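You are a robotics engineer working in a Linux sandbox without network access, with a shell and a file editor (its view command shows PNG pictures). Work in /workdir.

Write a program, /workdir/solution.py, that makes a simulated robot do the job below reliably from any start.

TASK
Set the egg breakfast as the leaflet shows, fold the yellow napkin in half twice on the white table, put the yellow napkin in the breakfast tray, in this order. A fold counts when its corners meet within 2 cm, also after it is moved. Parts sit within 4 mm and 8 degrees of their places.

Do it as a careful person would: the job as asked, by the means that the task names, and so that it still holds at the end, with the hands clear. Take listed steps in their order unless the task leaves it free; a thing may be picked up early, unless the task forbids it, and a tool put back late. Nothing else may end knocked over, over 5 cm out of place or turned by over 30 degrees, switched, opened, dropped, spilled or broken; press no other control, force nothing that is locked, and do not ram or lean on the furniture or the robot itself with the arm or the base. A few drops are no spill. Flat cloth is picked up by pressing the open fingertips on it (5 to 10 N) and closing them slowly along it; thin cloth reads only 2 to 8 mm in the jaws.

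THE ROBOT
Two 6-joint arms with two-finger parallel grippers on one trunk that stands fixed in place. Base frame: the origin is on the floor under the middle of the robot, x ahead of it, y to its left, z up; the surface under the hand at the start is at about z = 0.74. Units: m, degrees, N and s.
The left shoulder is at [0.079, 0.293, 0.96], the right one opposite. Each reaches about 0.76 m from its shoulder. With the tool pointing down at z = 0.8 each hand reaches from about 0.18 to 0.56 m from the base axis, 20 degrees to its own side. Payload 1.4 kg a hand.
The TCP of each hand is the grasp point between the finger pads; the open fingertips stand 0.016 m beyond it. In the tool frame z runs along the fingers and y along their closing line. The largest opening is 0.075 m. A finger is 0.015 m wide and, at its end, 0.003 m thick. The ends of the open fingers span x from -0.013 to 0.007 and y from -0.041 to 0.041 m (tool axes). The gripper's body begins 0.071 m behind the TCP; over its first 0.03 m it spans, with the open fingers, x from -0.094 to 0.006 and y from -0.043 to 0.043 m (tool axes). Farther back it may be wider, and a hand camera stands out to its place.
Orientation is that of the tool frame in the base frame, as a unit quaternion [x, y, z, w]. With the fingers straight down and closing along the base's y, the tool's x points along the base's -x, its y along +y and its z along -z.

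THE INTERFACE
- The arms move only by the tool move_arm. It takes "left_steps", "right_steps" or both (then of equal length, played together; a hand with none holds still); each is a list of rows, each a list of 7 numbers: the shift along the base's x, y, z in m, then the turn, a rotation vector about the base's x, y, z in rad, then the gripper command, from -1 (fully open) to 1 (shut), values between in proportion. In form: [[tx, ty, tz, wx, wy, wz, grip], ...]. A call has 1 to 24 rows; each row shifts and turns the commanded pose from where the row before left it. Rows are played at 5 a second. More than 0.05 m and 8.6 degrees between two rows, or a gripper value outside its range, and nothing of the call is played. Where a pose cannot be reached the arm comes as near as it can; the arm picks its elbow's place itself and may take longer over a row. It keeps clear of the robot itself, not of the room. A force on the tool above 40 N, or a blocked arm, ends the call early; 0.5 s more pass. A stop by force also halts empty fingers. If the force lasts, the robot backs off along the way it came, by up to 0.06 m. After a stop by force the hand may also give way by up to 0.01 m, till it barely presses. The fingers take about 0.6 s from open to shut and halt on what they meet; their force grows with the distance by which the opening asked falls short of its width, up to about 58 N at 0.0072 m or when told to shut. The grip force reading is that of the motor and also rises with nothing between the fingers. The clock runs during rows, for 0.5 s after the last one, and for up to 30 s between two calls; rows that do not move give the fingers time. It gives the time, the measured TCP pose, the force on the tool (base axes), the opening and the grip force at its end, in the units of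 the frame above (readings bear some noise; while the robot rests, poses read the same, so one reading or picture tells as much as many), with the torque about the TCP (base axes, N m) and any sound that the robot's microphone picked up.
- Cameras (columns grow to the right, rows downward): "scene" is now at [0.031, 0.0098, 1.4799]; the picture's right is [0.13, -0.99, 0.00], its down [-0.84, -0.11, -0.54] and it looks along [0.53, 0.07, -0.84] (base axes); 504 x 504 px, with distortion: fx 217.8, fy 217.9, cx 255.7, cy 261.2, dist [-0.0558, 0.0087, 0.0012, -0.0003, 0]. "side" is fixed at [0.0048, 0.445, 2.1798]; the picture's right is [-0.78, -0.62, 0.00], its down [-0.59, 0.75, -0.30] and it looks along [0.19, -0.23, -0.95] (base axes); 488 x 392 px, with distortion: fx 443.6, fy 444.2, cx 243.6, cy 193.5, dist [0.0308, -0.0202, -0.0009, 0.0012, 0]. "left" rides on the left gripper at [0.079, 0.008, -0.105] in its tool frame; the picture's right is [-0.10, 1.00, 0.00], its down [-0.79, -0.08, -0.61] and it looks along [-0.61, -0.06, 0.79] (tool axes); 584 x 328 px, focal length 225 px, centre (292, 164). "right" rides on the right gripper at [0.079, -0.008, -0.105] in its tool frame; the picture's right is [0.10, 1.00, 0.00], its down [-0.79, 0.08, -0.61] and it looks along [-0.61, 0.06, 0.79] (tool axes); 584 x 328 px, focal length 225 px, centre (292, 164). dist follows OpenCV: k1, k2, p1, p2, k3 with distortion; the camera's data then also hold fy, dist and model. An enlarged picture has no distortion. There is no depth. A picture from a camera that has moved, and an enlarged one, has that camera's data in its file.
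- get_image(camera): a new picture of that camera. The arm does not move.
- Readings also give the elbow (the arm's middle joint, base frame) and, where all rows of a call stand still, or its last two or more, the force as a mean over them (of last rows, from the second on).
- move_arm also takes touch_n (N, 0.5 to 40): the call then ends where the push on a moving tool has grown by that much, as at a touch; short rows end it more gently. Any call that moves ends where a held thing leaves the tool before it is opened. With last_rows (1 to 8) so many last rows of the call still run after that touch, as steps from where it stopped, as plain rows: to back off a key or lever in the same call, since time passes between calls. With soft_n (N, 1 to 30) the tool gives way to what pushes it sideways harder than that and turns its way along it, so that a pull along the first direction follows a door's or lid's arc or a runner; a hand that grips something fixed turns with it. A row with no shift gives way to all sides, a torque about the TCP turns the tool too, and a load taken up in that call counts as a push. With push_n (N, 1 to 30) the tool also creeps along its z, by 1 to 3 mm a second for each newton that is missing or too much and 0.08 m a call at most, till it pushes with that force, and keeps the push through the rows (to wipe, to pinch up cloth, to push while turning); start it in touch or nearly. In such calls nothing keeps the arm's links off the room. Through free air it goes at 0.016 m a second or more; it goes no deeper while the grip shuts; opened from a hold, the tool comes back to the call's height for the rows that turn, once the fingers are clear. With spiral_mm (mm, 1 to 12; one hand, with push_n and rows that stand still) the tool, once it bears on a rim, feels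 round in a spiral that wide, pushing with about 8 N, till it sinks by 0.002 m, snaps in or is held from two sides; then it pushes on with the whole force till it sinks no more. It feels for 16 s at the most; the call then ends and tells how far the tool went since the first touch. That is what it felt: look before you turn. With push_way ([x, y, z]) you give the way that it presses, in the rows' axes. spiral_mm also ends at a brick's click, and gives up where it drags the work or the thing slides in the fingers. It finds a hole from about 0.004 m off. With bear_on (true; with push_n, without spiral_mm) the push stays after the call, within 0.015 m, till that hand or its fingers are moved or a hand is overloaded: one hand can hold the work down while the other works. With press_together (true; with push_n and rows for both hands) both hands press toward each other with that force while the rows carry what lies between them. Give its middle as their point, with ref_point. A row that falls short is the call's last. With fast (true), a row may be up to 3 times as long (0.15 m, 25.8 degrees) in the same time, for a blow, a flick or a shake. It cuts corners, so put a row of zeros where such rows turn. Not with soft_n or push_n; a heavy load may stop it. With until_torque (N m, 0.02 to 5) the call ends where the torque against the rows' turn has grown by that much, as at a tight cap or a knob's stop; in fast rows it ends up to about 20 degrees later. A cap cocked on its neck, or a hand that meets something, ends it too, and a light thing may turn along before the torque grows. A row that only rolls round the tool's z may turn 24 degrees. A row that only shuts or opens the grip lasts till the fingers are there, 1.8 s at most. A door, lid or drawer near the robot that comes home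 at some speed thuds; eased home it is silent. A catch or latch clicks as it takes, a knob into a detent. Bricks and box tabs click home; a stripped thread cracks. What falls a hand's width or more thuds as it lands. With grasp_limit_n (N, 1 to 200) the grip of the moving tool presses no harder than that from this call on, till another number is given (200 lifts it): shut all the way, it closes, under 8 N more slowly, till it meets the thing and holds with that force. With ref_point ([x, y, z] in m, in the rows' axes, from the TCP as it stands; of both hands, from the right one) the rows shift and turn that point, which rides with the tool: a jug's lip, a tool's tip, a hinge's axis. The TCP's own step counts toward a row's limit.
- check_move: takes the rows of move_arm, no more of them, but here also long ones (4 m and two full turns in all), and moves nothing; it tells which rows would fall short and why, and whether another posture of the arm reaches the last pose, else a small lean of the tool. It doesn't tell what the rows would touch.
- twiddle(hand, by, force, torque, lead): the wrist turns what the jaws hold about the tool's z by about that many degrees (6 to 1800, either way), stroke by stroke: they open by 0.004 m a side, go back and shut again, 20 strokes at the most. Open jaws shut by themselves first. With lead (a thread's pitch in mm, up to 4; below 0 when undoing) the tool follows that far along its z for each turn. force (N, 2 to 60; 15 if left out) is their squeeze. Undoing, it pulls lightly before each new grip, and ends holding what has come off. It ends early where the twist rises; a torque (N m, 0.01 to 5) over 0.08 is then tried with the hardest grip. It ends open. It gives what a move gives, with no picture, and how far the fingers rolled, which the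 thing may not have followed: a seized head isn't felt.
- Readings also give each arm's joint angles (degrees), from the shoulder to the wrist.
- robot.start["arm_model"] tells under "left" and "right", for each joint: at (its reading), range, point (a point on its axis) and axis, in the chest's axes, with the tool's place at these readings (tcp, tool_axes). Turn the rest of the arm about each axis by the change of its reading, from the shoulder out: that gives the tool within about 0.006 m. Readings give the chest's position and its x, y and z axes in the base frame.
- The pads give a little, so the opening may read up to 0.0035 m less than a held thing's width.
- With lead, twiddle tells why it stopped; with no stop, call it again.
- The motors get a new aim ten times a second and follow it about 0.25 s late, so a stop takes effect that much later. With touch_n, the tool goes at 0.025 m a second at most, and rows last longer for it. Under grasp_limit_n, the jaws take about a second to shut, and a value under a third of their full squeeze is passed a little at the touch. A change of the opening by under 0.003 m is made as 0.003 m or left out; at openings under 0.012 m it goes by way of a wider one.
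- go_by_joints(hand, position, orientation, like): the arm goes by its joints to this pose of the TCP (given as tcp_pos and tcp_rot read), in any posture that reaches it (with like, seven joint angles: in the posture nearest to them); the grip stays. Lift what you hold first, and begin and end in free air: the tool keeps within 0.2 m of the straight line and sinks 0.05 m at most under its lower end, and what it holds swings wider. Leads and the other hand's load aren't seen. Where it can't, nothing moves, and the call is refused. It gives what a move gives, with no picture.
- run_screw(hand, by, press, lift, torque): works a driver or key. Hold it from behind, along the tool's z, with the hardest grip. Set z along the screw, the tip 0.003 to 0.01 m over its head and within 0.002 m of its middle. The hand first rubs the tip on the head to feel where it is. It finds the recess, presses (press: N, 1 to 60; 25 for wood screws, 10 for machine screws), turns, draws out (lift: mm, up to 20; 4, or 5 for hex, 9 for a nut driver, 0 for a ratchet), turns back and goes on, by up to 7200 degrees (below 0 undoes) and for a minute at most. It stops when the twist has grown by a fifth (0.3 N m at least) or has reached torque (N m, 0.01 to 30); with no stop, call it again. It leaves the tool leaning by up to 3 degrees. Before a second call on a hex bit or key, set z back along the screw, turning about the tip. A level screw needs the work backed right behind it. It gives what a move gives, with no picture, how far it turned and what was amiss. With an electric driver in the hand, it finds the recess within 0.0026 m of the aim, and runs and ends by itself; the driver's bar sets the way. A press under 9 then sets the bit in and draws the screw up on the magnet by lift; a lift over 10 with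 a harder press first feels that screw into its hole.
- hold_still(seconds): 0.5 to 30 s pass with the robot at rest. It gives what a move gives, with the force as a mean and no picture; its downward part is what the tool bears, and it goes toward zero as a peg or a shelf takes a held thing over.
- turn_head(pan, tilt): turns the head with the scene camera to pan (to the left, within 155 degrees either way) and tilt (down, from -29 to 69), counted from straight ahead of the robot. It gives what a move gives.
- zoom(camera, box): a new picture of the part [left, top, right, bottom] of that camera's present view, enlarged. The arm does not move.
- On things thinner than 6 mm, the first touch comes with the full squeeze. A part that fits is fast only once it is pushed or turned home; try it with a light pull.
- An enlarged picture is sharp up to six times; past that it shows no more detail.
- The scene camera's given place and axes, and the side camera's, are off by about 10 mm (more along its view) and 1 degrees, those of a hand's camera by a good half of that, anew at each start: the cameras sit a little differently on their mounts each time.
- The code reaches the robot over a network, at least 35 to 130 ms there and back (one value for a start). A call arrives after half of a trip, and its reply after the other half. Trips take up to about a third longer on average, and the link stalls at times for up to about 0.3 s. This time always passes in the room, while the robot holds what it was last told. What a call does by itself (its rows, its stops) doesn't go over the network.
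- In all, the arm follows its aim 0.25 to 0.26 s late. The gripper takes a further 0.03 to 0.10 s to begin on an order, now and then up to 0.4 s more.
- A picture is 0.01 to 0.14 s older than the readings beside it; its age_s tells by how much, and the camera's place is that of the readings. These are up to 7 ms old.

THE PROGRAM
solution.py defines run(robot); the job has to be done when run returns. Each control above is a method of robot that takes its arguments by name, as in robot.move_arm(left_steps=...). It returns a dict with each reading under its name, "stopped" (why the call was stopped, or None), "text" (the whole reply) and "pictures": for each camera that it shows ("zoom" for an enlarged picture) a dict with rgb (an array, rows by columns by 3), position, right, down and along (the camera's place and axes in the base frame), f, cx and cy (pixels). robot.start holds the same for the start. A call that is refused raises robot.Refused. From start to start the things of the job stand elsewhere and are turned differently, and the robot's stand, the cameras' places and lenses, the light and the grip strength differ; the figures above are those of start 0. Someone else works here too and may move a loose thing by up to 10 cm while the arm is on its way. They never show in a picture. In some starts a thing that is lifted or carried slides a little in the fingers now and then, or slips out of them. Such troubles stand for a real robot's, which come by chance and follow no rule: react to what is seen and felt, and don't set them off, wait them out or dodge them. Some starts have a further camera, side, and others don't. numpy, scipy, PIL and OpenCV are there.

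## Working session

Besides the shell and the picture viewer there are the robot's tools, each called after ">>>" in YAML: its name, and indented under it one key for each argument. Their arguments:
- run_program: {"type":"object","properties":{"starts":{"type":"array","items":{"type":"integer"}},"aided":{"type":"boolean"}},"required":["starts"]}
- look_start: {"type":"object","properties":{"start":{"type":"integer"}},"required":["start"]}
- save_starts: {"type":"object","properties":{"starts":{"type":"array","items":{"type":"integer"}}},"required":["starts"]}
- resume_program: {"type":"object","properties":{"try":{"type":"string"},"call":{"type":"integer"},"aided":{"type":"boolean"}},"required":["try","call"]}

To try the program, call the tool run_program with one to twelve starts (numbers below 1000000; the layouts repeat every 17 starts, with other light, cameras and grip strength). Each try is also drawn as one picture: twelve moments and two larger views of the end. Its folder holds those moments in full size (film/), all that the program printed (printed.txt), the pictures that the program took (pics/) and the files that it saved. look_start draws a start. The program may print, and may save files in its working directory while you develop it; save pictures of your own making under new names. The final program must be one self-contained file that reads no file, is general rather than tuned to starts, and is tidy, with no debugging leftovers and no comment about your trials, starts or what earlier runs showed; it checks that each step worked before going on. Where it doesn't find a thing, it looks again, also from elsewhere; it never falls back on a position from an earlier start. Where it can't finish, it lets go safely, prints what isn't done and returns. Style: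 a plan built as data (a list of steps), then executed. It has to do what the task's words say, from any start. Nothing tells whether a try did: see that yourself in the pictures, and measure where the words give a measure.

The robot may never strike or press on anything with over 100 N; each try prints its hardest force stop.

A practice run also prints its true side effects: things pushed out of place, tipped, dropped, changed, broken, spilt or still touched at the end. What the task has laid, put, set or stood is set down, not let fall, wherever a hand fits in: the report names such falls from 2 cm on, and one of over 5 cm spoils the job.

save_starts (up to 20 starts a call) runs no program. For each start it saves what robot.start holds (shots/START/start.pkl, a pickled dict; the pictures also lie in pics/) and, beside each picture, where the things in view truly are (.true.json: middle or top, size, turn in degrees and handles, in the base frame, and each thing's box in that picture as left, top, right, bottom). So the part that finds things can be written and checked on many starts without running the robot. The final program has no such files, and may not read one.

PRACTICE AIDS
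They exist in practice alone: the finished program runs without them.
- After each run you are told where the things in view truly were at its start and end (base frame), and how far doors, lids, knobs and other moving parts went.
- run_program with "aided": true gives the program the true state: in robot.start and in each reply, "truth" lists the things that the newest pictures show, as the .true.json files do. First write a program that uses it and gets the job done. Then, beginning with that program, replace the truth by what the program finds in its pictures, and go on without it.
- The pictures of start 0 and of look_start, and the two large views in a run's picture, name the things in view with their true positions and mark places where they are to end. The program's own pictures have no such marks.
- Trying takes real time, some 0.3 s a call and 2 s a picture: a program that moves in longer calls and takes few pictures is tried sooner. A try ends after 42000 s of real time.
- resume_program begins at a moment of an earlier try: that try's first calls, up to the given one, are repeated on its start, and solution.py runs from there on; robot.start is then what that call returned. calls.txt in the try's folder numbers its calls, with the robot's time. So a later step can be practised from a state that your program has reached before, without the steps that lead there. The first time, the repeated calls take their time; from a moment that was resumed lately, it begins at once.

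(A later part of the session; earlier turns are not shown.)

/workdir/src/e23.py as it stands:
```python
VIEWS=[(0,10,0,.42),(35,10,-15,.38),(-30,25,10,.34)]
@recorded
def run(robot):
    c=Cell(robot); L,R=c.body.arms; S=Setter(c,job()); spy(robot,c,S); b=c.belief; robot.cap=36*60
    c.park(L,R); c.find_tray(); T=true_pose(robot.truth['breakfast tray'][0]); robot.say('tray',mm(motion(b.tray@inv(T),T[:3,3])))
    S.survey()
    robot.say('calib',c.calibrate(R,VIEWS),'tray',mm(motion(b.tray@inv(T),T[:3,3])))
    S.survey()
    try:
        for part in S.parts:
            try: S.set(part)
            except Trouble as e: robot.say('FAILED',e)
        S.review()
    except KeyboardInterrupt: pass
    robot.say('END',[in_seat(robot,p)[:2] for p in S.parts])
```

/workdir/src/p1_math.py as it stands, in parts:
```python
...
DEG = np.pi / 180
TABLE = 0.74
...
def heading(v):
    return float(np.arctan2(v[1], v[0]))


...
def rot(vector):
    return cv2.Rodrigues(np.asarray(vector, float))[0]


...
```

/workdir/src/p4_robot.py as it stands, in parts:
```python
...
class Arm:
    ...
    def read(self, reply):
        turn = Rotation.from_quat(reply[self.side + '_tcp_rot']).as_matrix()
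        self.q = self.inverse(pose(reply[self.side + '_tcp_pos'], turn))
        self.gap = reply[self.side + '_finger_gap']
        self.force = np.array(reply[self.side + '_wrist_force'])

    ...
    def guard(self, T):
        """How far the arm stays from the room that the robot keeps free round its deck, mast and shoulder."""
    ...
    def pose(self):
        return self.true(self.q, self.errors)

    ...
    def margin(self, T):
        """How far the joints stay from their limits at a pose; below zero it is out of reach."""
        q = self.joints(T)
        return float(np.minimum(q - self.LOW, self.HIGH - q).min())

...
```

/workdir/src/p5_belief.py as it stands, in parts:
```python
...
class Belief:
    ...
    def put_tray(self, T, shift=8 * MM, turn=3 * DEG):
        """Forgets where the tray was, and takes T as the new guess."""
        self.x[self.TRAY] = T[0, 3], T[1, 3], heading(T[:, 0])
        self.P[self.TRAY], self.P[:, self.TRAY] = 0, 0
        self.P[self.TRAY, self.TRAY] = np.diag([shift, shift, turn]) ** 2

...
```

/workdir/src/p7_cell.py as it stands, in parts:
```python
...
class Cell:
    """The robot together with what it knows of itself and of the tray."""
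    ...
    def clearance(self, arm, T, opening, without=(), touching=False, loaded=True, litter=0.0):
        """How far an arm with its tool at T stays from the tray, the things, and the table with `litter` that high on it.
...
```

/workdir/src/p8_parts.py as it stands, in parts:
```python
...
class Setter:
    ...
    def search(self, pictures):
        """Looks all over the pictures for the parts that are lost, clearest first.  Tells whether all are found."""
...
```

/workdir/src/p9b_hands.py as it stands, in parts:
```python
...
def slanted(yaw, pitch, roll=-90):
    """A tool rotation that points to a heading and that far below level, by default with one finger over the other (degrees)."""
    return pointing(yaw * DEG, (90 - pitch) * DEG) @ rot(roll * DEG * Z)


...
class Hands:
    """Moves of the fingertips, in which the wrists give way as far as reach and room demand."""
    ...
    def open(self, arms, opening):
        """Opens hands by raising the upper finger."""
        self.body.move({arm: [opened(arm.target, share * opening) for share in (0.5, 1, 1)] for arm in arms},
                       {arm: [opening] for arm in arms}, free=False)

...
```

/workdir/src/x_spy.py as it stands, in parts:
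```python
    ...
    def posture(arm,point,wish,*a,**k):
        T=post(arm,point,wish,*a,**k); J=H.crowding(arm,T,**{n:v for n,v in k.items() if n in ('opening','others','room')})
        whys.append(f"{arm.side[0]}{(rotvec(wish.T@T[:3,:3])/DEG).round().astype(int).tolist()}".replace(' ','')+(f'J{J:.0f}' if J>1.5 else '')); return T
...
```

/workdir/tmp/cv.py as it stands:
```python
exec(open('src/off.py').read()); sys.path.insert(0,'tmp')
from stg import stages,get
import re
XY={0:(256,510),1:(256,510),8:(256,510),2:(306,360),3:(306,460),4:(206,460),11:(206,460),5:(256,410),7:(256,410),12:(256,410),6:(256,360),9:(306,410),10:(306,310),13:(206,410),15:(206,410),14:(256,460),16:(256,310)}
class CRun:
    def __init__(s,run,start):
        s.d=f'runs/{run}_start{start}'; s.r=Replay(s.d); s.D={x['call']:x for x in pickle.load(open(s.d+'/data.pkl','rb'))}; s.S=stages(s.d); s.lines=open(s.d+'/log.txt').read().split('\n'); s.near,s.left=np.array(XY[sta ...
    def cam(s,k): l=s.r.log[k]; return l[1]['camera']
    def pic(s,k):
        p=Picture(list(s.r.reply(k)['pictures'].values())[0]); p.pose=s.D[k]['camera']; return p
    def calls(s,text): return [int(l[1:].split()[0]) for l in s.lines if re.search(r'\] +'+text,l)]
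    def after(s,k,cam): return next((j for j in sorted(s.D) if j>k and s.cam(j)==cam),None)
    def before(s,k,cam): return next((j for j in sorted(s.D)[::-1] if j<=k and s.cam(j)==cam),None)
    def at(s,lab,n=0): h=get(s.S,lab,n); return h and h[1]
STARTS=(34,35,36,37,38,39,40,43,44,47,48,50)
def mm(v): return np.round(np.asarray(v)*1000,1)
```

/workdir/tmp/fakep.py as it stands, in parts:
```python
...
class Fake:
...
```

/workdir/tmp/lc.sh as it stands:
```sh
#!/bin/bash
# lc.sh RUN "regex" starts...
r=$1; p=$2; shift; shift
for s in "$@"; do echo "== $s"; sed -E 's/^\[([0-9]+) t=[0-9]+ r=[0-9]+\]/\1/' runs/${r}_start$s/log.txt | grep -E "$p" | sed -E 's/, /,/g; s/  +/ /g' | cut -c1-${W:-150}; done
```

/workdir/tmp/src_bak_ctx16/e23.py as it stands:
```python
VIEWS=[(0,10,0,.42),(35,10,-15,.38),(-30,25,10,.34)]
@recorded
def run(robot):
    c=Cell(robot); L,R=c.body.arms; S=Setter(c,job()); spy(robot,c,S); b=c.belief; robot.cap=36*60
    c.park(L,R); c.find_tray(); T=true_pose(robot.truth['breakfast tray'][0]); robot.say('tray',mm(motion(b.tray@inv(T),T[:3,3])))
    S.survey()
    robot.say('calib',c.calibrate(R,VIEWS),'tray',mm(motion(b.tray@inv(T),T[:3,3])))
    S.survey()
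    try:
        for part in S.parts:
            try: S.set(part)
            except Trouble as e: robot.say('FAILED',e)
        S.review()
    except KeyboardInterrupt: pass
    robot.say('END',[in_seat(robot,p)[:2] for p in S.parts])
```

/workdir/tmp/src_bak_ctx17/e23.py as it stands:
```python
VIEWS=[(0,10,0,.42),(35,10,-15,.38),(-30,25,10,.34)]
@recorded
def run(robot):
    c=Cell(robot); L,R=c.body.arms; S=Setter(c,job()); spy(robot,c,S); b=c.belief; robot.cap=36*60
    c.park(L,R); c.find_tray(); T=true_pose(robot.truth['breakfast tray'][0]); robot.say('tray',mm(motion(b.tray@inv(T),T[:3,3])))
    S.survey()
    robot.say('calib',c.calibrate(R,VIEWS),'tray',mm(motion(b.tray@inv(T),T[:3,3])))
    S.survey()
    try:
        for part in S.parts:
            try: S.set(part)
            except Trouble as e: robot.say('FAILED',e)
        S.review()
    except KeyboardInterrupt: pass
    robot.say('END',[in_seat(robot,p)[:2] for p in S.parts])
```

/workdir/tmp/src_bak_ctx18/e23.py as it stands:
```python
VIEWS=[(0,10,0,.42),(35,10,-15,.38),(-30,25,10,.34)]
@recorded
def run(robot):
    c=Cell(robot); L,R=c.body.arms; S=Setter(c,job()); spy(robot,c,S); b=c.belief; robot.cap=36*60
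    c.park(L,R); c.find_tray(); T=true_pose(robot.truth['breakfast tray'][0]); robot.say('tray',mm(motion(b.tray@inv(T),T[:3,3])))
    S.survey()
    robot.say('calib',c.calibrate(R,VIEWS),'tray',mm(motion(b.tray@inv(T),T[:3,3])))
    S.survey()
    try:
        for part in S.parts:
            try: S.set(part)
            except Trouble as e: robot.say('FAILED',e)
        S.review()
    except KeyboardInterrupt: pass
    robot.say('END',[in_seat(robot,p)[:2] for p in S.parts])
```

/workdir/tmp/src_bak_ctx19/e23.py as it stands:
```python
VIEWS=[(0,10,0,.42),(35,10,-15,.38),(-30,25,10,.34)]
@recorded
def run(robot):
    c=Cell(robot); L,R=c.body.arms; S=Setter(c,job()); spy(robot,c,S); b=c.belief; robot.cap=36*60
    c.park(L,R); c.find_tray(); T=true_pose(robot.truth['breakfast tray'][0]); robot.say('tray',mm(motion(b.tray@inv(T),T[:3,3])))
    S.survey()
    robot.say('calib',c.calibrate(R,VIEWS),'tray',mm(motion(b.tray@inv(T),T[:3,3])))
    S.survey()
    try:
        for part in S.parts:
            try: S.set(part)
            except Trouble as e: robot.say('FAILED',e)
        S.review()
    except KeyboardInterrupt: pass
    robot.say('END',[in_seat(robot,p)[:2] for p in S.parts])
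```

```bash
cd /workdir && cat src/p5_belief.py && W=170 tmp/lc.sh 031 "sight|fold again" 183 186 178 171 | cut -c1-175
```

```text
# ---------------------------------------------------------------- calibration

class Belief:
    """A Kalman filter over the tray's pose and the errors of the cameras' mounts and of the arms."""
    SCENE, TRAY = slice(0, 6), slice(6, 9)
    JOINTS, MOUNT = {'left': slice(9, 24), 'right': slice(30, 45)}, {'left': slice(24, 30), 'right': slice(45, 51)}

    def __init__(self, body):
        self.body = body
        joints, sag = np.radians([0.6, 0.5, 0.6, 2.5, 1.6, 3]), np.radians([0.3, 0.3, 0.3])
        base, mount = np.r_[[12 * MM] * 3, [0.4 * DEG] * 3], np.r_[4 * MM, 4 * MM, 8 * MM, [0.45 * DEG] * 3]
        scene = np.r_[7 * MM, 7 * MM, 15 * MM, [0.8 * DEG] * 3]
        self.P = np.diag(np.r_[scene, np.zeros(3), np.tile(np.r_[joints, sag, base, mount], 2)] ** 2)
        self.x = np.zeros(len(self.P))
        for arm in body.arms:
            self.x[self.JOINTS[arm.side]][6:9] = np.radians([0.35, 0, 0.45])
            middle = pose([0.4, 0.3 * arm.sign, 0.85], pointing(0))
            self.pin(arm, arm.inverse(middle), lambda T: T[:3, 3] - middle[:3, 3], 2.5 * MM)

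    def pin(self, arm, q, miss, noise):
        """Learns that miss, a function of the tool's true pose at the motor angles q, is about zero."""
        def value(x):
            return np.atleast_1d(miss(arm.true(q, x[self.JOINTS[arm.side]])))

        H = np.array([value(self.x + step) - value(self.x) for step in 1e-5 * np.eye(len(self.x))]).T / 1e-5
        self.update(H, H @ self.P @ H.T + noise ** 2 * np.eye(len(H)), -value(self.x), 0)

    def feel(self, arm, spot, normal, offset):
        """Learns that a spot of the tool rests on the plane with that normal and offset."""
        base = slice(self.JOINTS[arm.side].start + 9, self.JOINTS[arm.side].start + 12)
        self.P[base, base] += np.outer(normal, normal) * (4 * MM) ** 2
        self.pin(arm, arm.q, lambda T: apply(T, spot) @ normal - offset, 0.5 * MM)

    def update(self, H, before, change, after):
        """Takes in that the quantities H @ x, with a covariance `before`, have changed and now have another."""
        gain = self.P @ H.T @ np.linalg.inv(before)
        self.x += gain @ change
        self.P -= gain @ (before - after) @ gain.T
        for arm in self.body.arms:
            arm.errors = self.x[self.JOINTS[arm.side]].copy()

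    @property
    def tray(self):
        return self.tray_at(self.x)

    def tray_at(self, x):
        east, north, turn = x[self.TRAY]
        return pose([east, north, TABLE], rot(turn * Z))

    def put_tray(self, T, shift=8 * MM, turn=3 * DEG):
        """Forgets where the tray was, and takes T as the new guess."""
        self.x[self.TRAY] = T[0, 3], T[1, 3], heading(T[:, 0])
        self.P[self.TRAY], self.P[:, self.TRAY] = 0, 0
        self.P[self.TRAY, self.TRAY] = np.diag([shift, shift, turn]) ** 2

    def loosen_tray(self, by):
        """Allows for the tray having been nudged."""
        self.P[self.TRAY, self.TRAY] += np.diag([by, by, by / 0.2]) ** 2

    def mount(self, arm, x):
        return arm.mount @ nudge(x[self.MOUNT[arm.side]], np.zeros(3))

    def camera(self, arm, x):
        """The true pose of an arm's camera or, with no arm, of the scene camera."""
        if arm is None:
            return Picture.placed(self.body.lenses['scene']) @ nudge(x[self.SCENE], np.zeros(3))
        return arm.true(arm.q, x[self.JOINTS[arm.side]]) @ self.mount(arm, x)

    def look(self, arm=None, around=None):
        """A picture with its true pose: the whole view, or one enlarged to hold the points `around`."""
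        name = arm.side if arm else 'scene'
        lens, camera = self.body.lenses[name], self.camera(arm, self.x)
        picture = self.body.picture(name, None if around is None else frame(lens, apply(inv(camera), around)))
        picture.pose = camera
        if arm:
            for hull in Fingers(arm.gap).hulls():
                picture.block(apply(arm.pose, hull), 3 * picture.f / lens['f'])
        return picture

    def observe(self, camera, relative, slack, fitted, least):
        """Learns from a good fit of a shape whose pose in the camera's frame is relative(x)."""
        T = camera @ relative(self.x)
        steps = 1e-5 * np.eye(len(self.x))
        H = np.array([motion(camera @ relative(self.x + step) @ inv(T), T[:3, 3]) for step in steps]).T / 1e-5
        S = H @ self.P @ H.T + slack
        fit = fitted(T, S)
        if fit.support < least or fit.count < 20 or fit.strain > 60:
            return None
        self.update(H, S, fit.x, np.linalg.inv(fit.information / 4 + np.linalg.inv(S)))
        return fit

    def see_tray(self, arm, pictures, within, load=(), search=False, least=0.3):
        """Learns from the tray's edges, which lie `within` some distance of where they should, or have to be searched for."""
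        def fitted(T, doubt):
            fits = [Fit(Laden(load), pictures, T, doubt, within)]
            if search and fits[0].support < 0.75:
                ways, turns = ((X, Y), (0, -4, 4)) if arm else ((X, Y, 2.5 * unit(pictures[0].eye - T[:3, 3])), (0, -1, 1))
                fits.append(seek(pictures[0], Laden(load), T, doubt, T[:3, 3], 2 * within, ways, np.outer(turns, DEG * Z)))
            return max(fits, key=lambda fit: fit.support)

        slack = spread(1.8 * MM, 0.3 * DEG) if arm else spread(0.6 * MM, 0.15 * DEG)
        return self.observe(pictures[0].pose, lambda x: inv(self.camera(arm, x)) @ self.tray_at(x), slack, fitted, least)

    def see_fingers(self, arm, picture):
        """Learns from the fingers' outline how the hand's camera is mounted."""
        blocked, picture.blocked = picture.blocked, np.zeros_like(picture.blocked)
        ways = (picture.pose[:3, :3] * [1, 1, 2]).T
        fit = self.observe(picture.pose, lambda x: inv(self.mount(arm, x)), spread(0.3 * MM, 0.1 * DEG),
                           lambda T, doubt: seek(picture, Fingers(arm.gap), T, doubt, T[:3, 3], 14 * MM, ways), 0.65)
        if fit:
            self.P[self.MOUNT[arm.side]] = self.P[:, self.MOUNT[arm.side]] = 0
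        picture.pose, picture.blocked = self.camera(arm, self.x), blocked
        return fit


def frame(lens, points):
    """The box of a camera's picture, in its own proportions, that holds points of the camera's frame."""
    size = np.array(lens['rgb'].shape[1::-1], float)
    pixels = points[:, :2] / np.maximum(points[:, 2:], 0.02) * lens['f'] + [lens['cx'], lens['cy']]
    low, high = np.clip(pixels.min(0), 0, size), np.clip(pixels.max(0), 0, size)
    half = size * max(((high - low) / size).max(), 1 / 6) / 2
    middle = np.clip((low + high) / 2, half, size - half)
    return np.r_[middle - half, middle + half]
== 183
85 sight left moved [15,-6] err [-2,-6]
86 sight right moved [-4,-2] err [-2,1]
91 sight left moved [1,0] err [-1,-5]
92 sight right moved [0,1] err [-1,3]
133 fold again 0 [[392,93,0],[403,156,116],[396,149,124],[392,92,1]] [[11,63,116],[4,56,124],[0,-1,1]] max 136 L[424,150,124]g1.8
135 sight left moved [-3,-6] err [3,-9]
137 fold again 1 [[392,92,0],[400,123,68],[392,114,74],[392,91,1]] [[8,31,68],[0,22,74],[0,-1,1]] max 77 L[419,116,77]g1.8
139 sight left moved [2,-1] err [4,-10]
141 fold again 2 [[392,91,0],[399,108,33],[391,99,38],[393,89,0]] [[7,17,33],[-1,8,38],[1,-2,0]] max 39 L[418,101,43]g1.8
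143 sight left moved [5,-2] err [8,-9]
145 fold again 3 [[393,88,0],[408,101,16],[401,91,22],[394,86,0]] [[15,13,16],[8,3,22],[1,-2,0]] max 26 L[426,95,24]g1.8
149 fold again 4 [[386,72,0],[398,81,9],[396,70,11],[387,70,0]] [[12,9,9],[10,-2,11],[1,-2,0]] max 18 L[407,49,75]g11.8
== 186
90 sight left moved [2,-4] err [0,-1]
91 sight right moved [-8,4] err [-3,5]
96 sight left moved [1,0] err [0,-1]
97 sight right moved [1,1] err [-3,7]
147 fold again 0 [[381,-24,0],[374,54,116],[372,48,123],[378,-22,0]] [[-7,78,116],[-9,72,123],[-3,2,0]] max 143 L[396,54,124]g1.6
149 sight left moved [9,-16] err [4,-5]
151 fold again 1 [[381,-24,0],[383,9,66],[381,2,72],[378,-22,0]] [[2,33,66],[0,26,72],[-3,2,0]] max 77 L[404,9,77]g1.6
153 sight left moved [3,1] err [7,-4]
155 fold again 2 [[381,-24,0],[387,-5,33],[384,-12,38],[378,-22,0]] [[6,19,33],[3,12,38],[-3,2,0]] max 40 L[407,-5,44]g1.6
157 sight left moved [6,0] err [14,-4]
159 fold again 3 [[383,-29,0],[393,-12,10],[390,-20,15],[380,-27,0]] [[10,17,10],[7,9,15],[-3,2,0]] max 22 L[414,-14,22]g1.6
163 fold again 4 [[375,-54,0],[387,-39,6],[383,-51,5],[372,-52,0]] [[12,15,6],[8,3,5],[-3,2,0]] max 21 L[398,-54,78]g11.6
== 178
82 sight left moved [11,-7] err [1,-4]
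83 sight right moved [-3,-5] err [-2,2]
88 sight left moved [0,0] err [1,-3]
89 sight right moved [2,-1] err [0,3]
130 fold again 0 [[412,184,0],[397,249,136],[389,247,135],[408,180,1]] 3-0:[-4,-4,1] 2-1:[-8,-2,-1] L[427,257,126]g1.6
132 sight left moved [-1,-10] err [-3,0]
134 fold again 1 [[412,184,0],[399,207,85],[390,205,83],[409,178,1]] [[-13,23,85],[-22,21,83],[-3,-6,1]] max 89 L[429,218,79]g1.6
136 sight left moved [4,-3] err [0,-1]
138 fold again 2 [[414,183,0],[404,187,50],[395,186,48],[412,176,2]] [[-10,4,50],[-19,3,48],[-2,-7,2]] max 52 L[434,200,45]g1.6
140 sight left moved [6,-3] err [3,-2]
142 fold again 3 [[420,173,0],[411,177,28],[402,175,26],[419,165,4]] [[-9,4,28],[-18,2,26],[-1,-8,4]] max 32 L[440,189,22]g1.6
146 fold again 4 [[420,173,0],[404,172,6],[398,168,0],[419,165,1]] [[-16,-1,6],[-22,-5,0],[-1,-8,1]] max 23 L[425,146,78]g11.6
== 171
78 sight left moved [11,-6] err [-2,-5]
79 sight right moved [3,1] err [2,7]
84 sight left moved [0,0] err [-2,-4]
85 sight right moved [0,1] err [2,8]
125 fold again 0 [[416,182,0],[415,245,131],[407,243,129],[434,182,8]] [[-1,63,131],[-9,61,129],[18,0,8]] max 145 L[440,255,126]g1.9
127 sight left moved [-3,-4] err [3,0]
129 fold again 1 [[416,182,1],[414,209,79],[406,208,76],[435,182,8]] [[-2,27,78],[-10,26,75],[19,0,7]] max 83 L[438,222,77]g1.9
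131 sight left moved [3,0] err [6,0]
133 fold again 2 [[417,180,0],[419,192,45],[411,191,43],[436,181,10]] [[2,12,45],[-6,11,43],[19,1,10]] max 47 L[442,205,45]g1.9
135 sight left moved [2,-1] err [8,1]
137 fold again 3 [[420,171,0],[423,185,24],[415,185,22],[439,173,11]] [[3,14,24],[-5,14,22],[19,2,11]] max 29 L[446,198,24]g1.9
141 fold again 4 [[420,171,0],[424,181,13],[418,176,8],[440,171,6]] [[4,10,13],[-2,5,8],[20,0,6]] max 23 L[432,153,80]g11.8
```

```bash
cd /workdir && cat > tmp/k5.py <<'E'
import sys,re,json,glob,numpy as np
for run in sys.argv[1:]:
  for d in sorted(glob.glob(f'runs/{run}_start*')):
    L=open(d+'/log.txt').read().split('\n'); s=d.split('start')[1]; out=[]; base=None
    a=np.array([1,-1,0])/2**.5; b=np.array([1,1,0])/2**.5
    for l in L:
        m=re.search(r'\] +(put in tray \d|IN tray) (\[\[.*?\]\])',l)
        if m and m.group(1)[-1] in '1234y':
            K=np.array(json.loads(m.group(2)))[[0,3,2,1]]; r=re.search(r'L(\[.*?\])g',l)
            rel=K-K.mean(0); f=lambda v:','.join(str(int(round(x))) for x in v)
            if m.group(1)[-1]=='1': continue
            out.append(m.group(1)[-1]+': '+' '.join(f([v@a,v@b]) for v in rel)+' z'+f(K[:,2])+(' K-L '+f([(K.mean(0)-json.loads(r.group(1)))@w for w in (a,b)])+' Lz%d'%json.loads(r.group(1))[2] if r and m.group(1)[-1]=='2' else ' mv '+f([(K.mean(0)-base)@w for w in (a,b)])))
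            base=K.mean(0)
    print(s,' | '.join(out))
E
python3 tmp/k5.py 031; cat tmp/v10.py
```

```text
171 2: -3,2 1,-15 -1,8 2,5 z42,36,40,35 K-L -13,1 Lz36 | 3: -6,-2 1,-11 -2,7 7,5 z6,13,13,17 mv -20,-1 | y: -4,-2 1,-11 -3,6 6,6 z6,12,10,17 mv -11,0
172 2: 5,-9 -6,11 3,-11 -3,9 z31,40,33,38 K-L -16,-2 Lz38 | 3: 5,-10 -10,11 5,-11 0,10 z6,13,20,23 mv -11,-2 | y: 6,-9 -10,11 5,-11 -2,10 z6,8,12,19 mv -15,-2
173 2: -2,5 7,-10 -2,3 -2,2 z39,34,41,43 K-L -20,1 Lz37 | 3: -3,5 5,-7 -3,3 1,-1 z14,9,14,23 mv -9,-2 | y: -3,5 6,-7 -3,3 0,-2 z6,6,6,18 mv -13,-1
174 2: 2,-7 0,-4 -2,8 0,2 z40,41,44,44 K-L -3,-1 Lz34 | 3: 5,-2 1,-4 -4,4 -2,1 z21,25,25,26 mv -39,-1 | y: 5,-3 1,-5 -4,5 -2,2 z19,22,23,23 mv -14,0
175 2: -2,-1 0,-5 0,-1 2,6 z41,41,42,40 K-L -22,13 Lz36 | 3: -3,1 -2,-6 0,-1 5,5 z9,14,16,18 mv -12,0 | y: -3,0 -2,-6 1,0 4,6 z10,13,11,14 mv -20,1
176 2: -2,5 1,-3 2,-4 -1,2 z41,39,38,41 K-L -21,3 Lz36 | 3: -3,3 -1,-3 2,-2 1,2 z7,10,14,13 mv -14,0 | y: -2,4 -1,-4 2,-1 1,1 z6,7,11,11 mv -20,1
178 2: 7,-7 2,-11 -7,10 -2,8 z32,37,44,42 K-L -20,1 Lz32 | 3: 8,-8 0,-12 -7,12 0,8 z6,7,11,15 mv -11,1 | y: 8,-8 0,-12 -7,12 -1,7 z6,7,11,15 mv -10,0
179 2: 2,-1 -1,-1 -2,-3 1,5 z41,44,47,44 K-L -25,3 Lz36 | 3: 0,-2 -3,-1 -3,-4 6,7 z11,12,14,20 mv -12,1 | y: 1,-2 -3,-1 -3,-3 5,5 z6,7,7,20 mv -11,1
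180 2: 2,-8 0,-1 -2,1 -1,8 z37,39,42,41 K-L -17,3 Lz35 | 3: 2,-9 -2,1 -2,1 2,8 z11,19,22,22 mv -12,1 | y: 3,-8 -3,0 -3,0 3,7 z6,9,10,13 mv -11,0
183 2: -3,3 -3,0 -1,-3 7,-1 z41,42,40,33 K-L -21,9 Lz37 | 3: -7,4 -7,0 0,-3 14,-1 z6,6,13,13 mv -11,0 | y: -7,4 -7,0 0,-3 14,-1 z6,6,7,13 mv -14,0
184 
186 2: -4,2 -5,5 1,-5 8,-2 z44,45,41,34 K-L -21,3 Lz39 | 3: -9,-1 -8,4 1,-5 15,2 z6,6,12,14 mv -11,0 | y: -9,1 -8,4 1,-6 15,1 z6,6,11,14 mv -23,-3
exec(open('tmp/cv.py').read())
import json
ims=[]; lab=sys.argv[1]; side=sys.argv[2] if len(sys.argv)>2 else 'right'; i=side=='right'
for run,ss in (('031',(171,172,173,174,175,176,178,179,180,183,184,186)),):
  for s in ss:
    r=CRun(run,s); k=r.after(r.calls(lab+r' \[\[')[0],side); p=r.pic(k); T=r.D[k]['arms'][i]
    def get(l): 
        t=next(x for x in r.lines if re.search(r'\] +'+l+r' \[\[',x)); return np.array(json.loads(re.search(r'\[\[.*?\]\]',t).group(0))),re.search(side[0].upper()+r'(\[.*?\])g',t)
    R=json.loads(get('fold 3')[1].group(1)); K=get('FOLD 1')[0]
    c=p.project(apply(T,np.array([7,0,0])*MM)); half,scale=62,2.0
    M=np.array([[scale,0,(half-c[0])*scale],[0,scale,(half-c[1])*scale]]); im=cv2.warpAffine(p.rgb[...,::-1].copy(),M,(int(2*half*scale),)*2,flags=cv2.INTER_CUBIC)
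    for t in (0,10,20,30,40):
        q=M@np.r_[p.project(apply(T,np.array([7,0,16-t])*MM)),1]; cv2.line(im,(int(q[0])+25,int(q[1])),(int(q[0])+35,int(q[1])),(0,0,255),1); cv2.putText(im,str(t),(int(q[0])+37,int(q[1])+4),0,.35,(0,0,255),1)
    cv2.putText(im,f'{s}: {R[0]-K[2+i][0]}',(2,14),0,.5,(255,0,0),2); ims.append((R[0]-K[2+i][0],im))
ims=[im for _,im in sorted(ims,key=lambda t:t[0])]; cols=6
while len(ims)%cols: ims.append(0*ims[0])
cv2.imwrite('tmp/m.png',np.vstack([np.hstack(ims[i:i+cols]) for i in range(0,len(ims),cols)]))
```

```bash
cd /workdir; cat tmp/fakec.py | head -50
```

```text
# dry run of the cloth code: ideal kinematics, a rigid napkin
import sys,os,re
src=open('tmp/fakep.py').read().replace("src/x_parts.py').read());","src/x_parts.py').read()); exec(open('src/x_spy.py').read());")
exec(src[:src.index('for i in map(int')])
WIDTH[0]=.002
def find_tray(s):
    s.belief.put_tray(true_pose(s.body.robot.truth['breakfast tray'][0])); s.backdrop.pose=pose(s.belief.tray[:3,3]+.177*X); s.whites['scene']=np.zeros(3)
Cell.find_tray=find_tray; Cell.calibrate=lambda *a:3
def setK(s,K): s.body.robot.truth['yellow napkin'][0]['own_corners']=np.array(K).tolist()
class O: picture=None
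Folder.survey=lambda s,h=0,yaw=0:(s.cell.park(*s.body.arms),(O,s.Q.copy()))[1]
Folder.corner=lambda s,arm,near,*a:s.Q[3] if near[2]<1 and norm(s.Q[3]-near)<.05 and sys._getframe(2).f_code.co_name in('fold_once','straddle') else near
jut=Folder.jutting
def jutting(s,near,along,bite):
    try: jut(s,near,along,bite)
    except Trouble as e:
        if 'seen' not in str(e): raise
    return s.Q[2].copy()
def outline(*a): raise Trouble('not seen')
Folder.jutting=jutting; Folder.outline=outline; Folder.check_tray=lambda s:None
def table_edge(p,w,start,way,along): top=ROBOT[0].truth['white table'][0]['top']; return top[1]+.708 if way[1] else .35-top[0]
ROBOT=[0]; init=Folder.__init__
def __init__(s,c): init(s,c); s.Q=on_table(corners(c.body.robot)); s.hands.F=s; ROBOT[0]=c.body.robot
Folder.__init__=__init__
Hands.touch=lambda s,arm,T,n,o,*a:(s.body.move({arm:arm.line(against(T,arm.opening,n,o))}),leading(arm.pose,arm.opening,n))[1]
Belief.feel=lambda *a:None
st=Hands.stroke
def stroke(s,arm,keys,force):
    opening=len(keys)==7 and norm(s.F.Q[1]-s.F.Q[2])<.3; r=st(s,arm,keys,force); Q=s.F.Q; P=np.array([fingertips(T) for T in through({arm:keys},.03)[arm]]); p=fingertips(keys[0])
    w=swerve(complex_of(p-Q.mean(0)),complex_of(P.T))*(norm(Q[1]-Q[2])>.3)+(sum(rotvec(b@inv(a))[2] for a,b in zip(keys,keys[1:])) if opening else 0)
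    s.F.Q=(Q-p)@rot(w*Z).T+P[-1]; setK(s,s.F.Q); return r
Hands.stroke=stroke
rel=Drape.release
def release(s):
    rel(s); a,b=(s.corners[k] for k in s.arms); s.folder.Q=np.array([b+.175*s.ahead,a+.175*s.ahead,a,b])
Drape.release=release
pk=Folder.packet
def packet(s):
    Q=s.Q
    if norm(Q[2]-Q[3])>.3: s.Q=np.array([(Q[0]+Q[1])/2,(Q[2]+Q[3])/2,Q[3],Q[0]])
    return pk(s)
Folder.packet=packet
Thing0=Thing
for i in map(int,sys.argv[2:]):
    t=time.time(); f=Fake(i); os.chdir('tmp'); run(f); os.chdir('..'); L=open('tmp/log.txt').read().split('\n')
    print('==',i,round(time.time()-t),'s'); print('\n'.join(l[:200] for l in L if not re.search(r'\]     [a-zA-Z]|survey|corner|calib|sight|felt',l) or os.environ.get('ALL')))
```

```bash
cd /workdir && cat src/p4_robot.py
```

```text
# ---------------------------------------------------------------- the robot

OPEN = 75 * MM
TIP = 16 * MM * Z


class Arm:
    """One arm's kinematics and readings, and the aim that its soft joints need to reach a pose."""
    UPPER, FORE, WRIST, HAND = 0.264, np.array([0.245, 0, 0.06]), 0.074, np.array([0.044, 0, 0.1664])
    FLANGE = np.array([[0, 0, 1.0], [0, 1, 0], [-1, 0, 0]])
    LOW, HIGH = np.radians([[-140, -85, 24, -86, -86, -115], [140, 114, 165, 86, 86, 115]])
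    FRICTION = np.radians([0.3, 0.85, 0.6, 0.5, 0.35, 0.4])
    STIFFNESS = np.array([80, 80, 80, 10, 10, 10])
    SHELL = MM * np.array([[-44, 0, -125, 38], [86, -8, -114, 17], [60, -8, -110, 8], [35, -8, -105, 8]] +
                          [[x, y, -91, 20] for x in (-12, -44, -76) for y in (-36, 0, 36)])
    FINGER = MM * np.array([[5, 1.5, 14, 2], [-3, 1.5, 14, 2], [4, 3, 3, 3.5], [-12, 3, 4, 3.5], [2, 4, -10, 5],
                            [-12, 4, -10, 5], [-26, 4, -10, 5], [-1, 8, -26, 8], [-22, 8, -26, 8], [-42, 7, -27, 7],
                            [-5, 12, -48, 12], [-32, 12, -48, 12], [-62, 11, -49, 11], [-80, 11, -62, 11]])
    BACKLASH = np.radians([0.18, 0, 0, 0.05, 0.07, 0.1])

    def __init__(self, side, start):
        self.side, self.sign = side, 1 if side == 'left' else -1
        self.base = np.array(start['chest position']) + [0.06, 0.3 * self.sign, 0]
        self.errors = np.zeros(15)
        self.read(start)
        self.aim, self.goal, self.way, self.opening = self.forward(self.q), self.q, np.zeros(6), OPEN
        self.load = None
        self.lag = np.c_[np.zeros(6), self.FRICTION]
        self.doubt = np.array([np.diag([f, f / 4]) ** 2 for f in self.FRICTION])
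        self.mount = inv(self.aim) @ Picture.placed(start['pictures'][side])

    def read(self, reply):
        turn = Rotation.from_quat(reply[self.side + '_tcp_rot']).as_matrix()
        self.q = self.inverse(pose(reply[self.side + '_tcp_pos'], turn))
        self.gap = reply[self.side + '_finger_gap']
        self.force = np.array(reply[self.side + '_wrist_force'])

    def links(self, q):
        """The places of the elbow, of the wrist's two joints and of its motor, and the tool's pose."""
        plane = rot(q[0] * Z)
        elbow = self.base + plane @ (0.02 * X + self.UPPER * rot(q[1] * Y) @ Z)
        knuckle = elbow + plane @ rot((q[1] + q[2] - np.pi / 2) * Y) @ self.FORE
        hand = plane @ rot((q[1] + q[2] + q[3] - np.pi / 2) * Y)
        wrist = knuckle + self.WRIST * hand[:, 0]
        R = hand @ rot(q[4] * Z) @ rot(q[5] * X) @ self.FLANGE
        return elbow, knuckle, wrist, wrist + 0.065 * hand[:, 2], pose(wrist + R @ self.HAND, R)

    def forward(self, q):
        return self.links(q)[-1]

    def spheres(self, T, opening):
        """Centres and radii of spheres that make up the arm with its tool at T, the fingers last."""
        elbow, knuckle, wrist, motor, _ = self.links(self.inverse(T))
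        shares = np.linspace(0, 1, 7)[:, None]
        crook = elbow + 0.3 * rot(0.5 * unit(np.cross(knuckle - elbow, elbow - self.base))) @ (knuckle - elbow)
        links = np.vstack([self.base + shares * (elbow - self.base), crook + shares * (knuckle - crook), wrist, motor])
        radii = np.array([60, 45, 40, 40, 40, 48, 55, 52, 46, 40, 40, 40, 42, 44, 42, 44]) * MM
        hand = np.vstack([self.SHELL * [1, -self.sign, 1, 1]] +
                         [(self.FINGER + [0, opening / 2, 0, 0]) * [1, side, 1, 1] for side in (-1, 1)])
        return np.vstack([links, apply(T, hand[:, :3])]), np.r_[radii, hand[:, 3]]

    def guard(self, T):
        """How far the arm stays from the room that the robot keeps free round its deck, mast and shoulder."""
        centres, radii = self.spheres(self.forward(self.joints(T)), OPEN)
        radii[[13, 17]] += 10 * MM
        radii[-2 * len(self.FINGER):] += 12 * MM
        centres, radii = centres[9:], radii[9:]
        deck = outside(centres, [-1, -0.427, 0.788], [0.16, 0.427, 0.848])
        mast = np.hypot(centres[:, 0] + 0.038, centres[:, 1]) - 0.02
        shoulder = np.linalg.norm(np.maximum(centres - self.base, [-1, -1, 0]), axis=1) - 0.056
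        return float((np.min([deck, mast, shoulder], axis=0) - radii).min())

    def inverse(self, T):
        """The joint angles for a pose; beyond the arm's reach the elbow is under its limit."""
        wrist = apply(T, -self.HAND) - self.base
        swing = heading(wrist)
        M = rot(-swing * Z) @ T[:3, :3] @ self.FLANGE.T
        pitch = np.arctan2(-M[2, 0], M[0, 0])
        out = np.hypot(wrist[0], wrist[1]) - 0.02 - self.WRIST * np.cos(pitch)
        up = wrist[2] + self.WRIST * np.sin(pitch)
        fore = norm(self.FORE)
        cosine = (out ** 2 + up ** 2 - self.UPPER ** 2 - fore ** 2) / (2 * self.UPPER * fore)
        bend = np.arccos(max(cosine, -1)) if cosine < 1 else -np.sqrt(2 * cosine - 2)
        shoulder = np.arctan2(out, up) - np.arctan2(fore * np.sin(bend), self.UPPER + fore * np.cos(bend))
        elbow = bend + np.arctan2(self.FORE[2], self.FORE[0])
        return np.array([swing, shoulder, elbow, wrap(pitch + np.pi / 2 - shoulder - elbow),
                         np.arcsin(np.clip(M[1, 0], -1, 1)), np.arctan2(-M[1, 2], M[1, 1])])

    def slip(self, q, errors):
        """How far the links stand from the motors' angles: by a fixed offset and by their weight."""
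        upper, fore, hand = np.sin(q[1]), np.sin(q[1] + q[2] - 0.24), np.sin(q[1] + q[2] + q[3])
        return errors[:6] + np.r_[0, errors[6:9] * [upper + 0.6 * fore, fore + 0.4 * hand, hand], 0, 0]

    def true(self, q, errors):
        """Where the tool truly is at these motor angles, given the errors of the joints and the base."""
        return nudge(errors[9:], self.base) @ self.forward(q + self.slip(q, errors) - self.way * self.BACKLASH)

    @property
    def pose(self):
        return self.true(self.q, self.errors)

    @property
    def target(self):
        """The true pose that the tool was last sent to."""
        return self.true(self.goal, self.errors)

    def joints(self, T):
        """The motor angles that bring the tool truly to a pose."""
        q = self.inverse(inv(nudge(self.errors[9:], self.base)) @ T)
        return q - self.slip(q - self.errors[:6], self.errors) + self.way * self.BACKLASH

    def margin(self, T):
        """How far the joints stay from their limits at a pose; below zero it is out of reach."""
        q = self.joints(T)
        return float(np.minimum(q - self.LOW, self.HIGH - q).min())

    def slack(self, T):
        """How much farther out than a pose the arm could reach."""
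        q = self.joints(T)
        fore, offset = norm(self.FORE), np.arctan2(self.FORE[2], self.FORE[0])
        most, now = (np.sqrt(self.UPPER ** 2 + fore ** 2 + 2 * self.UPPER * fore * np.cos(elbow - offset))
                     for elbow in (self.LOW[2], q[2]))
        return most - now

    def line(self, T, speed=0.12, start=None):
        """Poses, one for each row, that ease along the straight line to T."""
        start = self.target if start is None else start
        step = motion(T @ inv(start), start[:3, 3])
        return [blend(start, T, s) for s in eased(max(norm(step[:3]), 0.25 * norm(step[3:])), speed)]

    def sweep(self, T, speed=0.18, rise=0.0, start=None):
        """Poses that ease to T by an even turn of all joints, with the shoulder raised on the way."""
        start = self.target if start is None else start
        a, b = self.inverse(start), self.inverse(T)
        length = max(norm(T[:3, 3] - start[:3, 3]), np.abs((b - a) * [0.45, 0.4, 0.35, 0.25, 0.25, 0.25]).max())
        return [self.forward(a + s * (b - a) - rise * (1 - (2 * s - 1) ** 4) * np.eye(6)[1])
                for s in eased(length + 0.6 * rise, speed)]

    def aim_at(self, T, push):
        """The pose to command: each joint is aimed past its goal by as much as it trails."""
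        step = self.joints(T) - self.goal
        self.way = np.where(np.abs(step) > 0.04 * DEG, np.sign(step), self.way)
        self.goal = np.where(np.abs(step) > 0.04 * DEG, self.joints(T), self.goal)
        return self.forward(self.goal + self.lag[:, 0] + self.way * self.lag[:, 1] + self.give(self.goal, push))

    def give(self, q, push):
        """How far the joints give way when the fingertips exert a push."""
        if not push.any():
            return np.zeros(6)
        tips = np.array([apply(self.forward(q + step), TIP) for step in 1e-5 * np.eye(7, 6)])
        return (tips[:6] - tips[6]) / 1e-5 @ push / self.STIFFNESS

    def learn(self, before):
        """Updates the joints' lags after a free move from the angles `before`."""
        trailing = self.inverse(self.aim) - self.q
        travel = norm(self.q - before)
        for j, way in enumerate(self.way):
            self.doubt[j] += np.diag([0.3, 0.15]) ** 2 * self.FRICTION[j] ** 2 * (0.05 + min(travel, 1))
            h = np.array([1, way])
            noise = 0.06 * DEG if way else self.FRICTION[j]
            gain = self.doubt[j] @ h / (h @ self.doubt[j] @ h + noise ** 2)
            self.lag[j] += gain * (trailing[j] - h @ self.lag[j])
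            self.doubt[j] -= np.outer(gain, h @ self.doubt[j])
        self.lag[:, 1] = np.clip(self.lag[:, 1], 0.3 * self.FRICTION, 2.5 * self.FRICTION)

    def lose_track(self):
        """Guesses the command after the robot has changed it by itself."""
        self.goal = self.q
        self.aim = self.forward(self.q + self.way * self.lag[:, 1])
        self.lag[:, 0] = 0
        self.doubt[:, 0, 0] += (2 * self.FRICTION) ** 2


def eased(length, speed):
    """The shares of a way that are done after each row, with a soft start and end."""
    n = max(1, int(np.ceil(5 * length / speed + min(2.0, length / (3 * MM)) - 1)))
    rates = np.minimum(np.minimum(np.arange(n) + 1, n - np.arange(n)), 2.5)
    return np.cumsum(rates) / rates.sum()


def grip_command(opening):
    return float(np.clip(1 - 2 * opening / OPEN, -1, 1))


class Body:
    """Both arms and the cameras."""

    def __init__(self, robot):
        self.robot = robot
        self.left, self.right = self.arms = [Arm(side, robot.start) for side in ('left', 'right')]
        self.lenses = dict(robot.start['pictures'])

    def call(self, control, **arguments):
        reply = getattr(self.robot, control)(**arguments)
        for arm in self.arms:
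            arm.read(reply)
        return reply

    def play(self, aims, openings=None, **options):
        """Commands the aims, a list of poses for each arm, row by row.  Returns the last reply."""
        rows = {arm: [] for arm in aims}
        for k in range(max(map(len, aims.values()))):
            steps = {}
            for arm, path in aims.items():
                aim = path[min(k, len(path) - 1)]
                steps[arm], arm.aim = motion(aim @ inv(arm.aim), arm.aim[:3, 3]), aim
                if openings and arm in openings:
                    arm.opening = openings[arm][min(k, len(openings[arm]) - 1)]
            parts = 1 + int(max(max(norm(s[:3]) / 0.049, norm(s[3:]) / (8.4 * DEG)) for s in steps.values()))
            for arm, step in steps.items():
                rows[arm] += [[*(step / parts).tolist(), grip_command(arm.opening)]] * parts
        count = len(next(iter(rows.values())))
        size = int(np.ceil(count / np.ceil(count / 24)))
        for k in range(0, count, size):
            reply = self.call('move_arm', **{arm.side + '_steps': r[k:k + size] for arm, r in rows.items()}, **options)
            short = "robot's body" in reply['text']
            if reply['stopped'] or short:
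                break
        if reply['stopped'] or short:
            for arm in aims:
                arm.lose_track()
        if short:
            raise Trouble('an arm came too near the robot itself')
        return reply

    def move(self, paths, openings=None, rest=0, free=True, pushes=(0 * Z,), **options):
        """Takes the tools along true poses, with a push for each row if given.

        Only a move through free air teaches the joints' lags.
        """
        before = {arm: arm.q for arm in paths}
        for arm, path in paths.items():
            if arm.margin(path[-1]) < -1.5 * DEG:
                raise Trouble(f'the {arm.side} arm cannot reach there')
        aims = {arm: [arm.aim_at(T, pushes[min(k, len(pushes) - 1)]) for k, T in enumerate(path + path[-1:] * rest)]
                for arm, path in paths.items()}
        reply = self.play(aims, openings, **options)
        if reply['stopped'] and free:
            raise Trouble('a move was stopped: ' + str(reply['stopped']))
        for arm in paths:
            if free:
                arm.learn(before[arm])
        return reply

    def settle(self, targets, within=0.6 * MM, tries=4):
        """Corrects the tools until they rest at their targets."""
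        for _ in range(tries):
            off = {arm: T for arm, T in targets.items() if norm(arm.pose[:3, 3] - T[:3, 3]) > within}
            if not off:
                break
            for arm in off:
                arm.goal = arm.q
            self.move({arm: [T] for arm, T in off.items()}, rest=1)

    def adjust(self, arm, T, speed=0.05, **options):
        """Takes a tool from where it has come to rest to a pose nearby."""
        arm.goal = arm.q
        return self.move({arm: arm.line(T, speed)}, rest=1, **options)

    def grip(self, arm, opening, rows=1, **options):
        """Changes the opening evenly over so many rows."""
        openings = np.linspace(min(arm.opening, OPEN), opening, rows + 1)[1:]
        return self.play({arm: [arm.aim] * rows}, {arm: openings}, **options)

    def picture(self, camera, box=None):
        """The camera's whole picture, or an enlarged part of it."""
        if box is None:
            return Picture(self.robot.get_image(camera=camera)['pictures'][camera])
        return Picture(self.robot.zoom(camera=camera, box=[int(round(v)) for v in box])['pictures']['zoom'])

    def turn_head(self, pan, tilt):
        self.call('turn_head', pan=pan, tilt=tilt)
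        self.lenses['scene'] = self.robot.get_image(camera='scene')['pictures']['scene']
```

```bash
cd /workdir && cat > tmp/t_pitch.py <<'E'
import sys
src=open('tmp/fakep.py').read()
sys.argv=['x','src/e23.py']
exec(src[:src.index('for i in map(int')])
f=Fake(1); c=Cell(f); c.belief.put_tray(pose([.45,-.45,TABLE])); c.backdrop.pose=pose([.8,0,TABLE]); c.near=.2; c.left=.52; H=Hands(c); L,R=c.body.arms
L.goal=L.q=np.radians([72,14,82,80,0,0])
for y in (-.04,.06,.16):
  for x in (.385,.41,.435):
    o=[]
    for skew in (2,20):
      for p in (24,30):
        T=H.posture(R,np.array([x,y,TABLE+.015]),rot(p*DEG*Y)@slanted(skew,0),(45,6,20))
        o.append(f'sk{skew} p{p}: pitch {np.arcsin(-T[2,2])/DEG:.0f} hd {heading(T[:3,2])/DEG:.0f} roll {np.arcsin(T[2,0])/DEG:.0f} m{R.margin(T)/DEG:.0f} g{R.guard(T)*1e3:.0f} c{c.clearance(R,T,.004,touching=True)*1e3:.0f}')
    print(x,y,' | '.join(o))
E
python3 tmp/t_pitch.py
```

```text
0.385 -0.04 sk2 p24: pitch 30 hd 2 roll -1 m36 g13 c17 | sk2 p30: pitch 30 hd 2 roll -1 m36 g14 c18 | sk20 p24: pitch 33 hd 23 roll -8 m23 g14 c25 | sk20 p30: pitch 33 hd 24 roll -10 m22 g16 c27
0.41 -0.04 sk2 p24: pitch 26 hd 2 roll -1 m38 g12 c10 | sk2 p30: pitch 30 hd 2 roll -1 m39 g27 c18 | sk20 p24: pitch 29 hd 23 roll -9 m21 g12 c18 | sk20 p30: pitch 30 hd 23 roll -10 m22 g14 c19
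0.435 -0.04 sk2 p24: pitch 26 hd 2 roll -0 m38 g28 c9 | sk2 p30: pitch 30 hd 2 roll -1 m43 g43 c18 | sk20 p24: pitch 24 hd 22 roll -9 m14 g14 c9 | sk20 p30: pitch 28 hd 23 roll -10 m21 g26 c16
0.385 0.06 sk2 p24: pitch 28 hd 2 roll -1 m32 g14 c13 | sk2 p30: pitch 30 hd 2 roll -1 m34 g23 c18 | sk20 p24: pitch 31 hd 23 roll -8 m43 g12 c21 | sk20 p30: pitch 31 hd 24 roll -10 m44 g15 c22
0.41 0.06 sk2 p24: pitch 26 hd 2 roll -0 m32 g21 c9 | sk2 p30: pitch 30 hd 2 roll -1 m36 g37 c18 | sk20 p24: pitch 27 hd 22 roll -9 m36 g12 c13 | sk20 p30: pitch 28 hd 23 roll -10 m39 g18 c16
0.435 0.06 sk2 p24: pitch 26 hd 2 roll -0 m35 g38 c9 | sk2 p30: pitch 30 hd 2 roll -1 m38 g53 c18 | sk20 p24: pitch 24 hd 22 roll -9 m33 g24 c9 | sk20 p30: pitch 28 hd 23 roll -10 m40 g36 c16
0.385 0.16 sk2 p24: pitch 26 hd 2 roll -0 m28 g13 c9 | sk2 p30: pitch 30 hd 2 roll -1 m32 g24 c18 | sk20 p24: pitch 29 hd 22 roll -8 m46 g12 c18 | sk20 p30: pitch 30 hd 23 roll -10 m47 g15 c19
0.41 0.16 sk2 p24: pitch 26 hd 2 roll -0 m30 g28 c9 | sk2 p30: pitch 30 hd 2 roll -1 m33 g44 c18 | sk20 p24: pitch 25 hd 22 roll -8 m46 g14 c10 | sk20 p30: pitch 28 hd 23 roll -10 m48 g25 c16
0.435 0.16 sk2 p24: pitch 26 hd 2 roll -0 m31 g46 c9 | sk2 p30: pitch 30 hd 2 roll -1 m32 g61 c18 | sk20 p24: pitch 24 hd 22 roll -9 m48 g32 c9 | sk20 p30: pitch 28 hd 23 roll -10 m50 g43 c16
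```

```bash
cd /workdir && python3 tmp/v10.py "hang 0" && cat tmp/cv.py && grep -n "class Fingers" -A32 src/p3_shapes.py
```

```text
exec(open('src/off.py').read()); sys.path.insert(0,'tmp')
from stg import stages,get
import re
XY={0:(256,510),1:(256,510),8:(256,510),2:(306,360),3:(306,460),4:(206,460),11:(206,460),5:(256,410),7:(256,410),12:(256,410),6:(256,360),9:(306,410),10:(306,310),13:(206,410),15:(206,410),14:(256,460),16:(256,310)}
class CRun:
    def __init__(s,run,start):
        s.d=f'runs/{run}_start{start}'; s.r=Replay(s.d); s.D={x['call']:x for x in pickle.load(open(s.d+'/data.pkl','rb'))}; s.S=stages(s.d); s.lines=open(s.d+'/log.txt').read().split('\n'); s.near,s.left=np.array(XY[start%17])*MM
    def cam(s,k): l=s.r.log[k]; return l[1]['camera']
    def pic(s,k):
        p=Picture(list(s.r.reply(k)['pictures'].values())[0]); p.pose=s.D[k]['camera']; return p
    def calls(s,text): return [int(l[1:].split()[0]) for l in s.lines if re.search(r'\] +'+text,l)]
    def after(s,k,cam): return next((j for j in sorted(s.D) if j>k and s.cam(j)==cam),None)
    def before(s,k,cam): return next((j for j in sorted(s.D)[::-1] if j<=k and s.cam(j)==cam),None)
    def at(s,lab,n=0): h=get(s.S,lab,n); return h and h[1]
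STARTS=(34,35,36,37,38,39,40,43,44,47,48,50)
def mm(v): return np.round(np.asarray(v)*1000,1)
276:class Fingers:
277-    """The outline of the fingers as the hand's own camera sees it, in the tool frame."""
278-    BACK = np.array([[6, 2.66, 15.5], [5.4, 7.58, -9.8], [5.6, 22.03, -45]]) * MM
279-    FRONT = np.array([[-6.8, -0.3, 13], [-41, 2.2, -20]]) * MM
280-    HULL = np.array([[7, 0, 16], [7, 3, 16], [-5, 0, 16], [-13, 0, 8], [-42, 0, -20], [7, 7.6, -10]]) * MM
281-    ROOT = np.array([[7, 0, -10], [7, 7.6, -10], [-32, 0, -10], [7, 23, -45], [7, 0, -70], [7, 25, -70],
282-                     [-94, 0, -60], [-94, 23, -70], [-42, 0, -20]]) * MM
283-    PALM = box(-94, 7, -44, 44, -100, -61) * MM
284-
285-    def __init__(self, gap):
286-        self.gap = gap
287-
288-    def both(self, points):
289-        return [(points + self.gap / 2 * Y) * [1, side, 1] for side in (-1, 1)]
290-
291-    def hulls(self):
292-        return self.both(self.HULL) + self.both(self.ROOT) + [self.PALM]
293-
294-    def edges(self, eye, f):
295-        found = []
296-        for side, (tip, knee, root), front in zip((-1, 1), self.both(self.BACK), self.both(self.FRONT)):
297-            end = np.array([6 * MM, side * (self.gap / 2 + 1.5 * MM), 16 * MM])
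298-            edges = np.vstack([segment(root, knee, 18)[3:-1], segment(knee, tip, 10)[1:-1],
299-                               segment(end + side * 0.5 * MM * Y, end - side * 0.5 * MM * Y, 3), segment(*front, 14)])
300-            found.append(edges if side > 0 else backwards(edges))
301-        return [(np.vstack(found), dark_edge)]
302-
```

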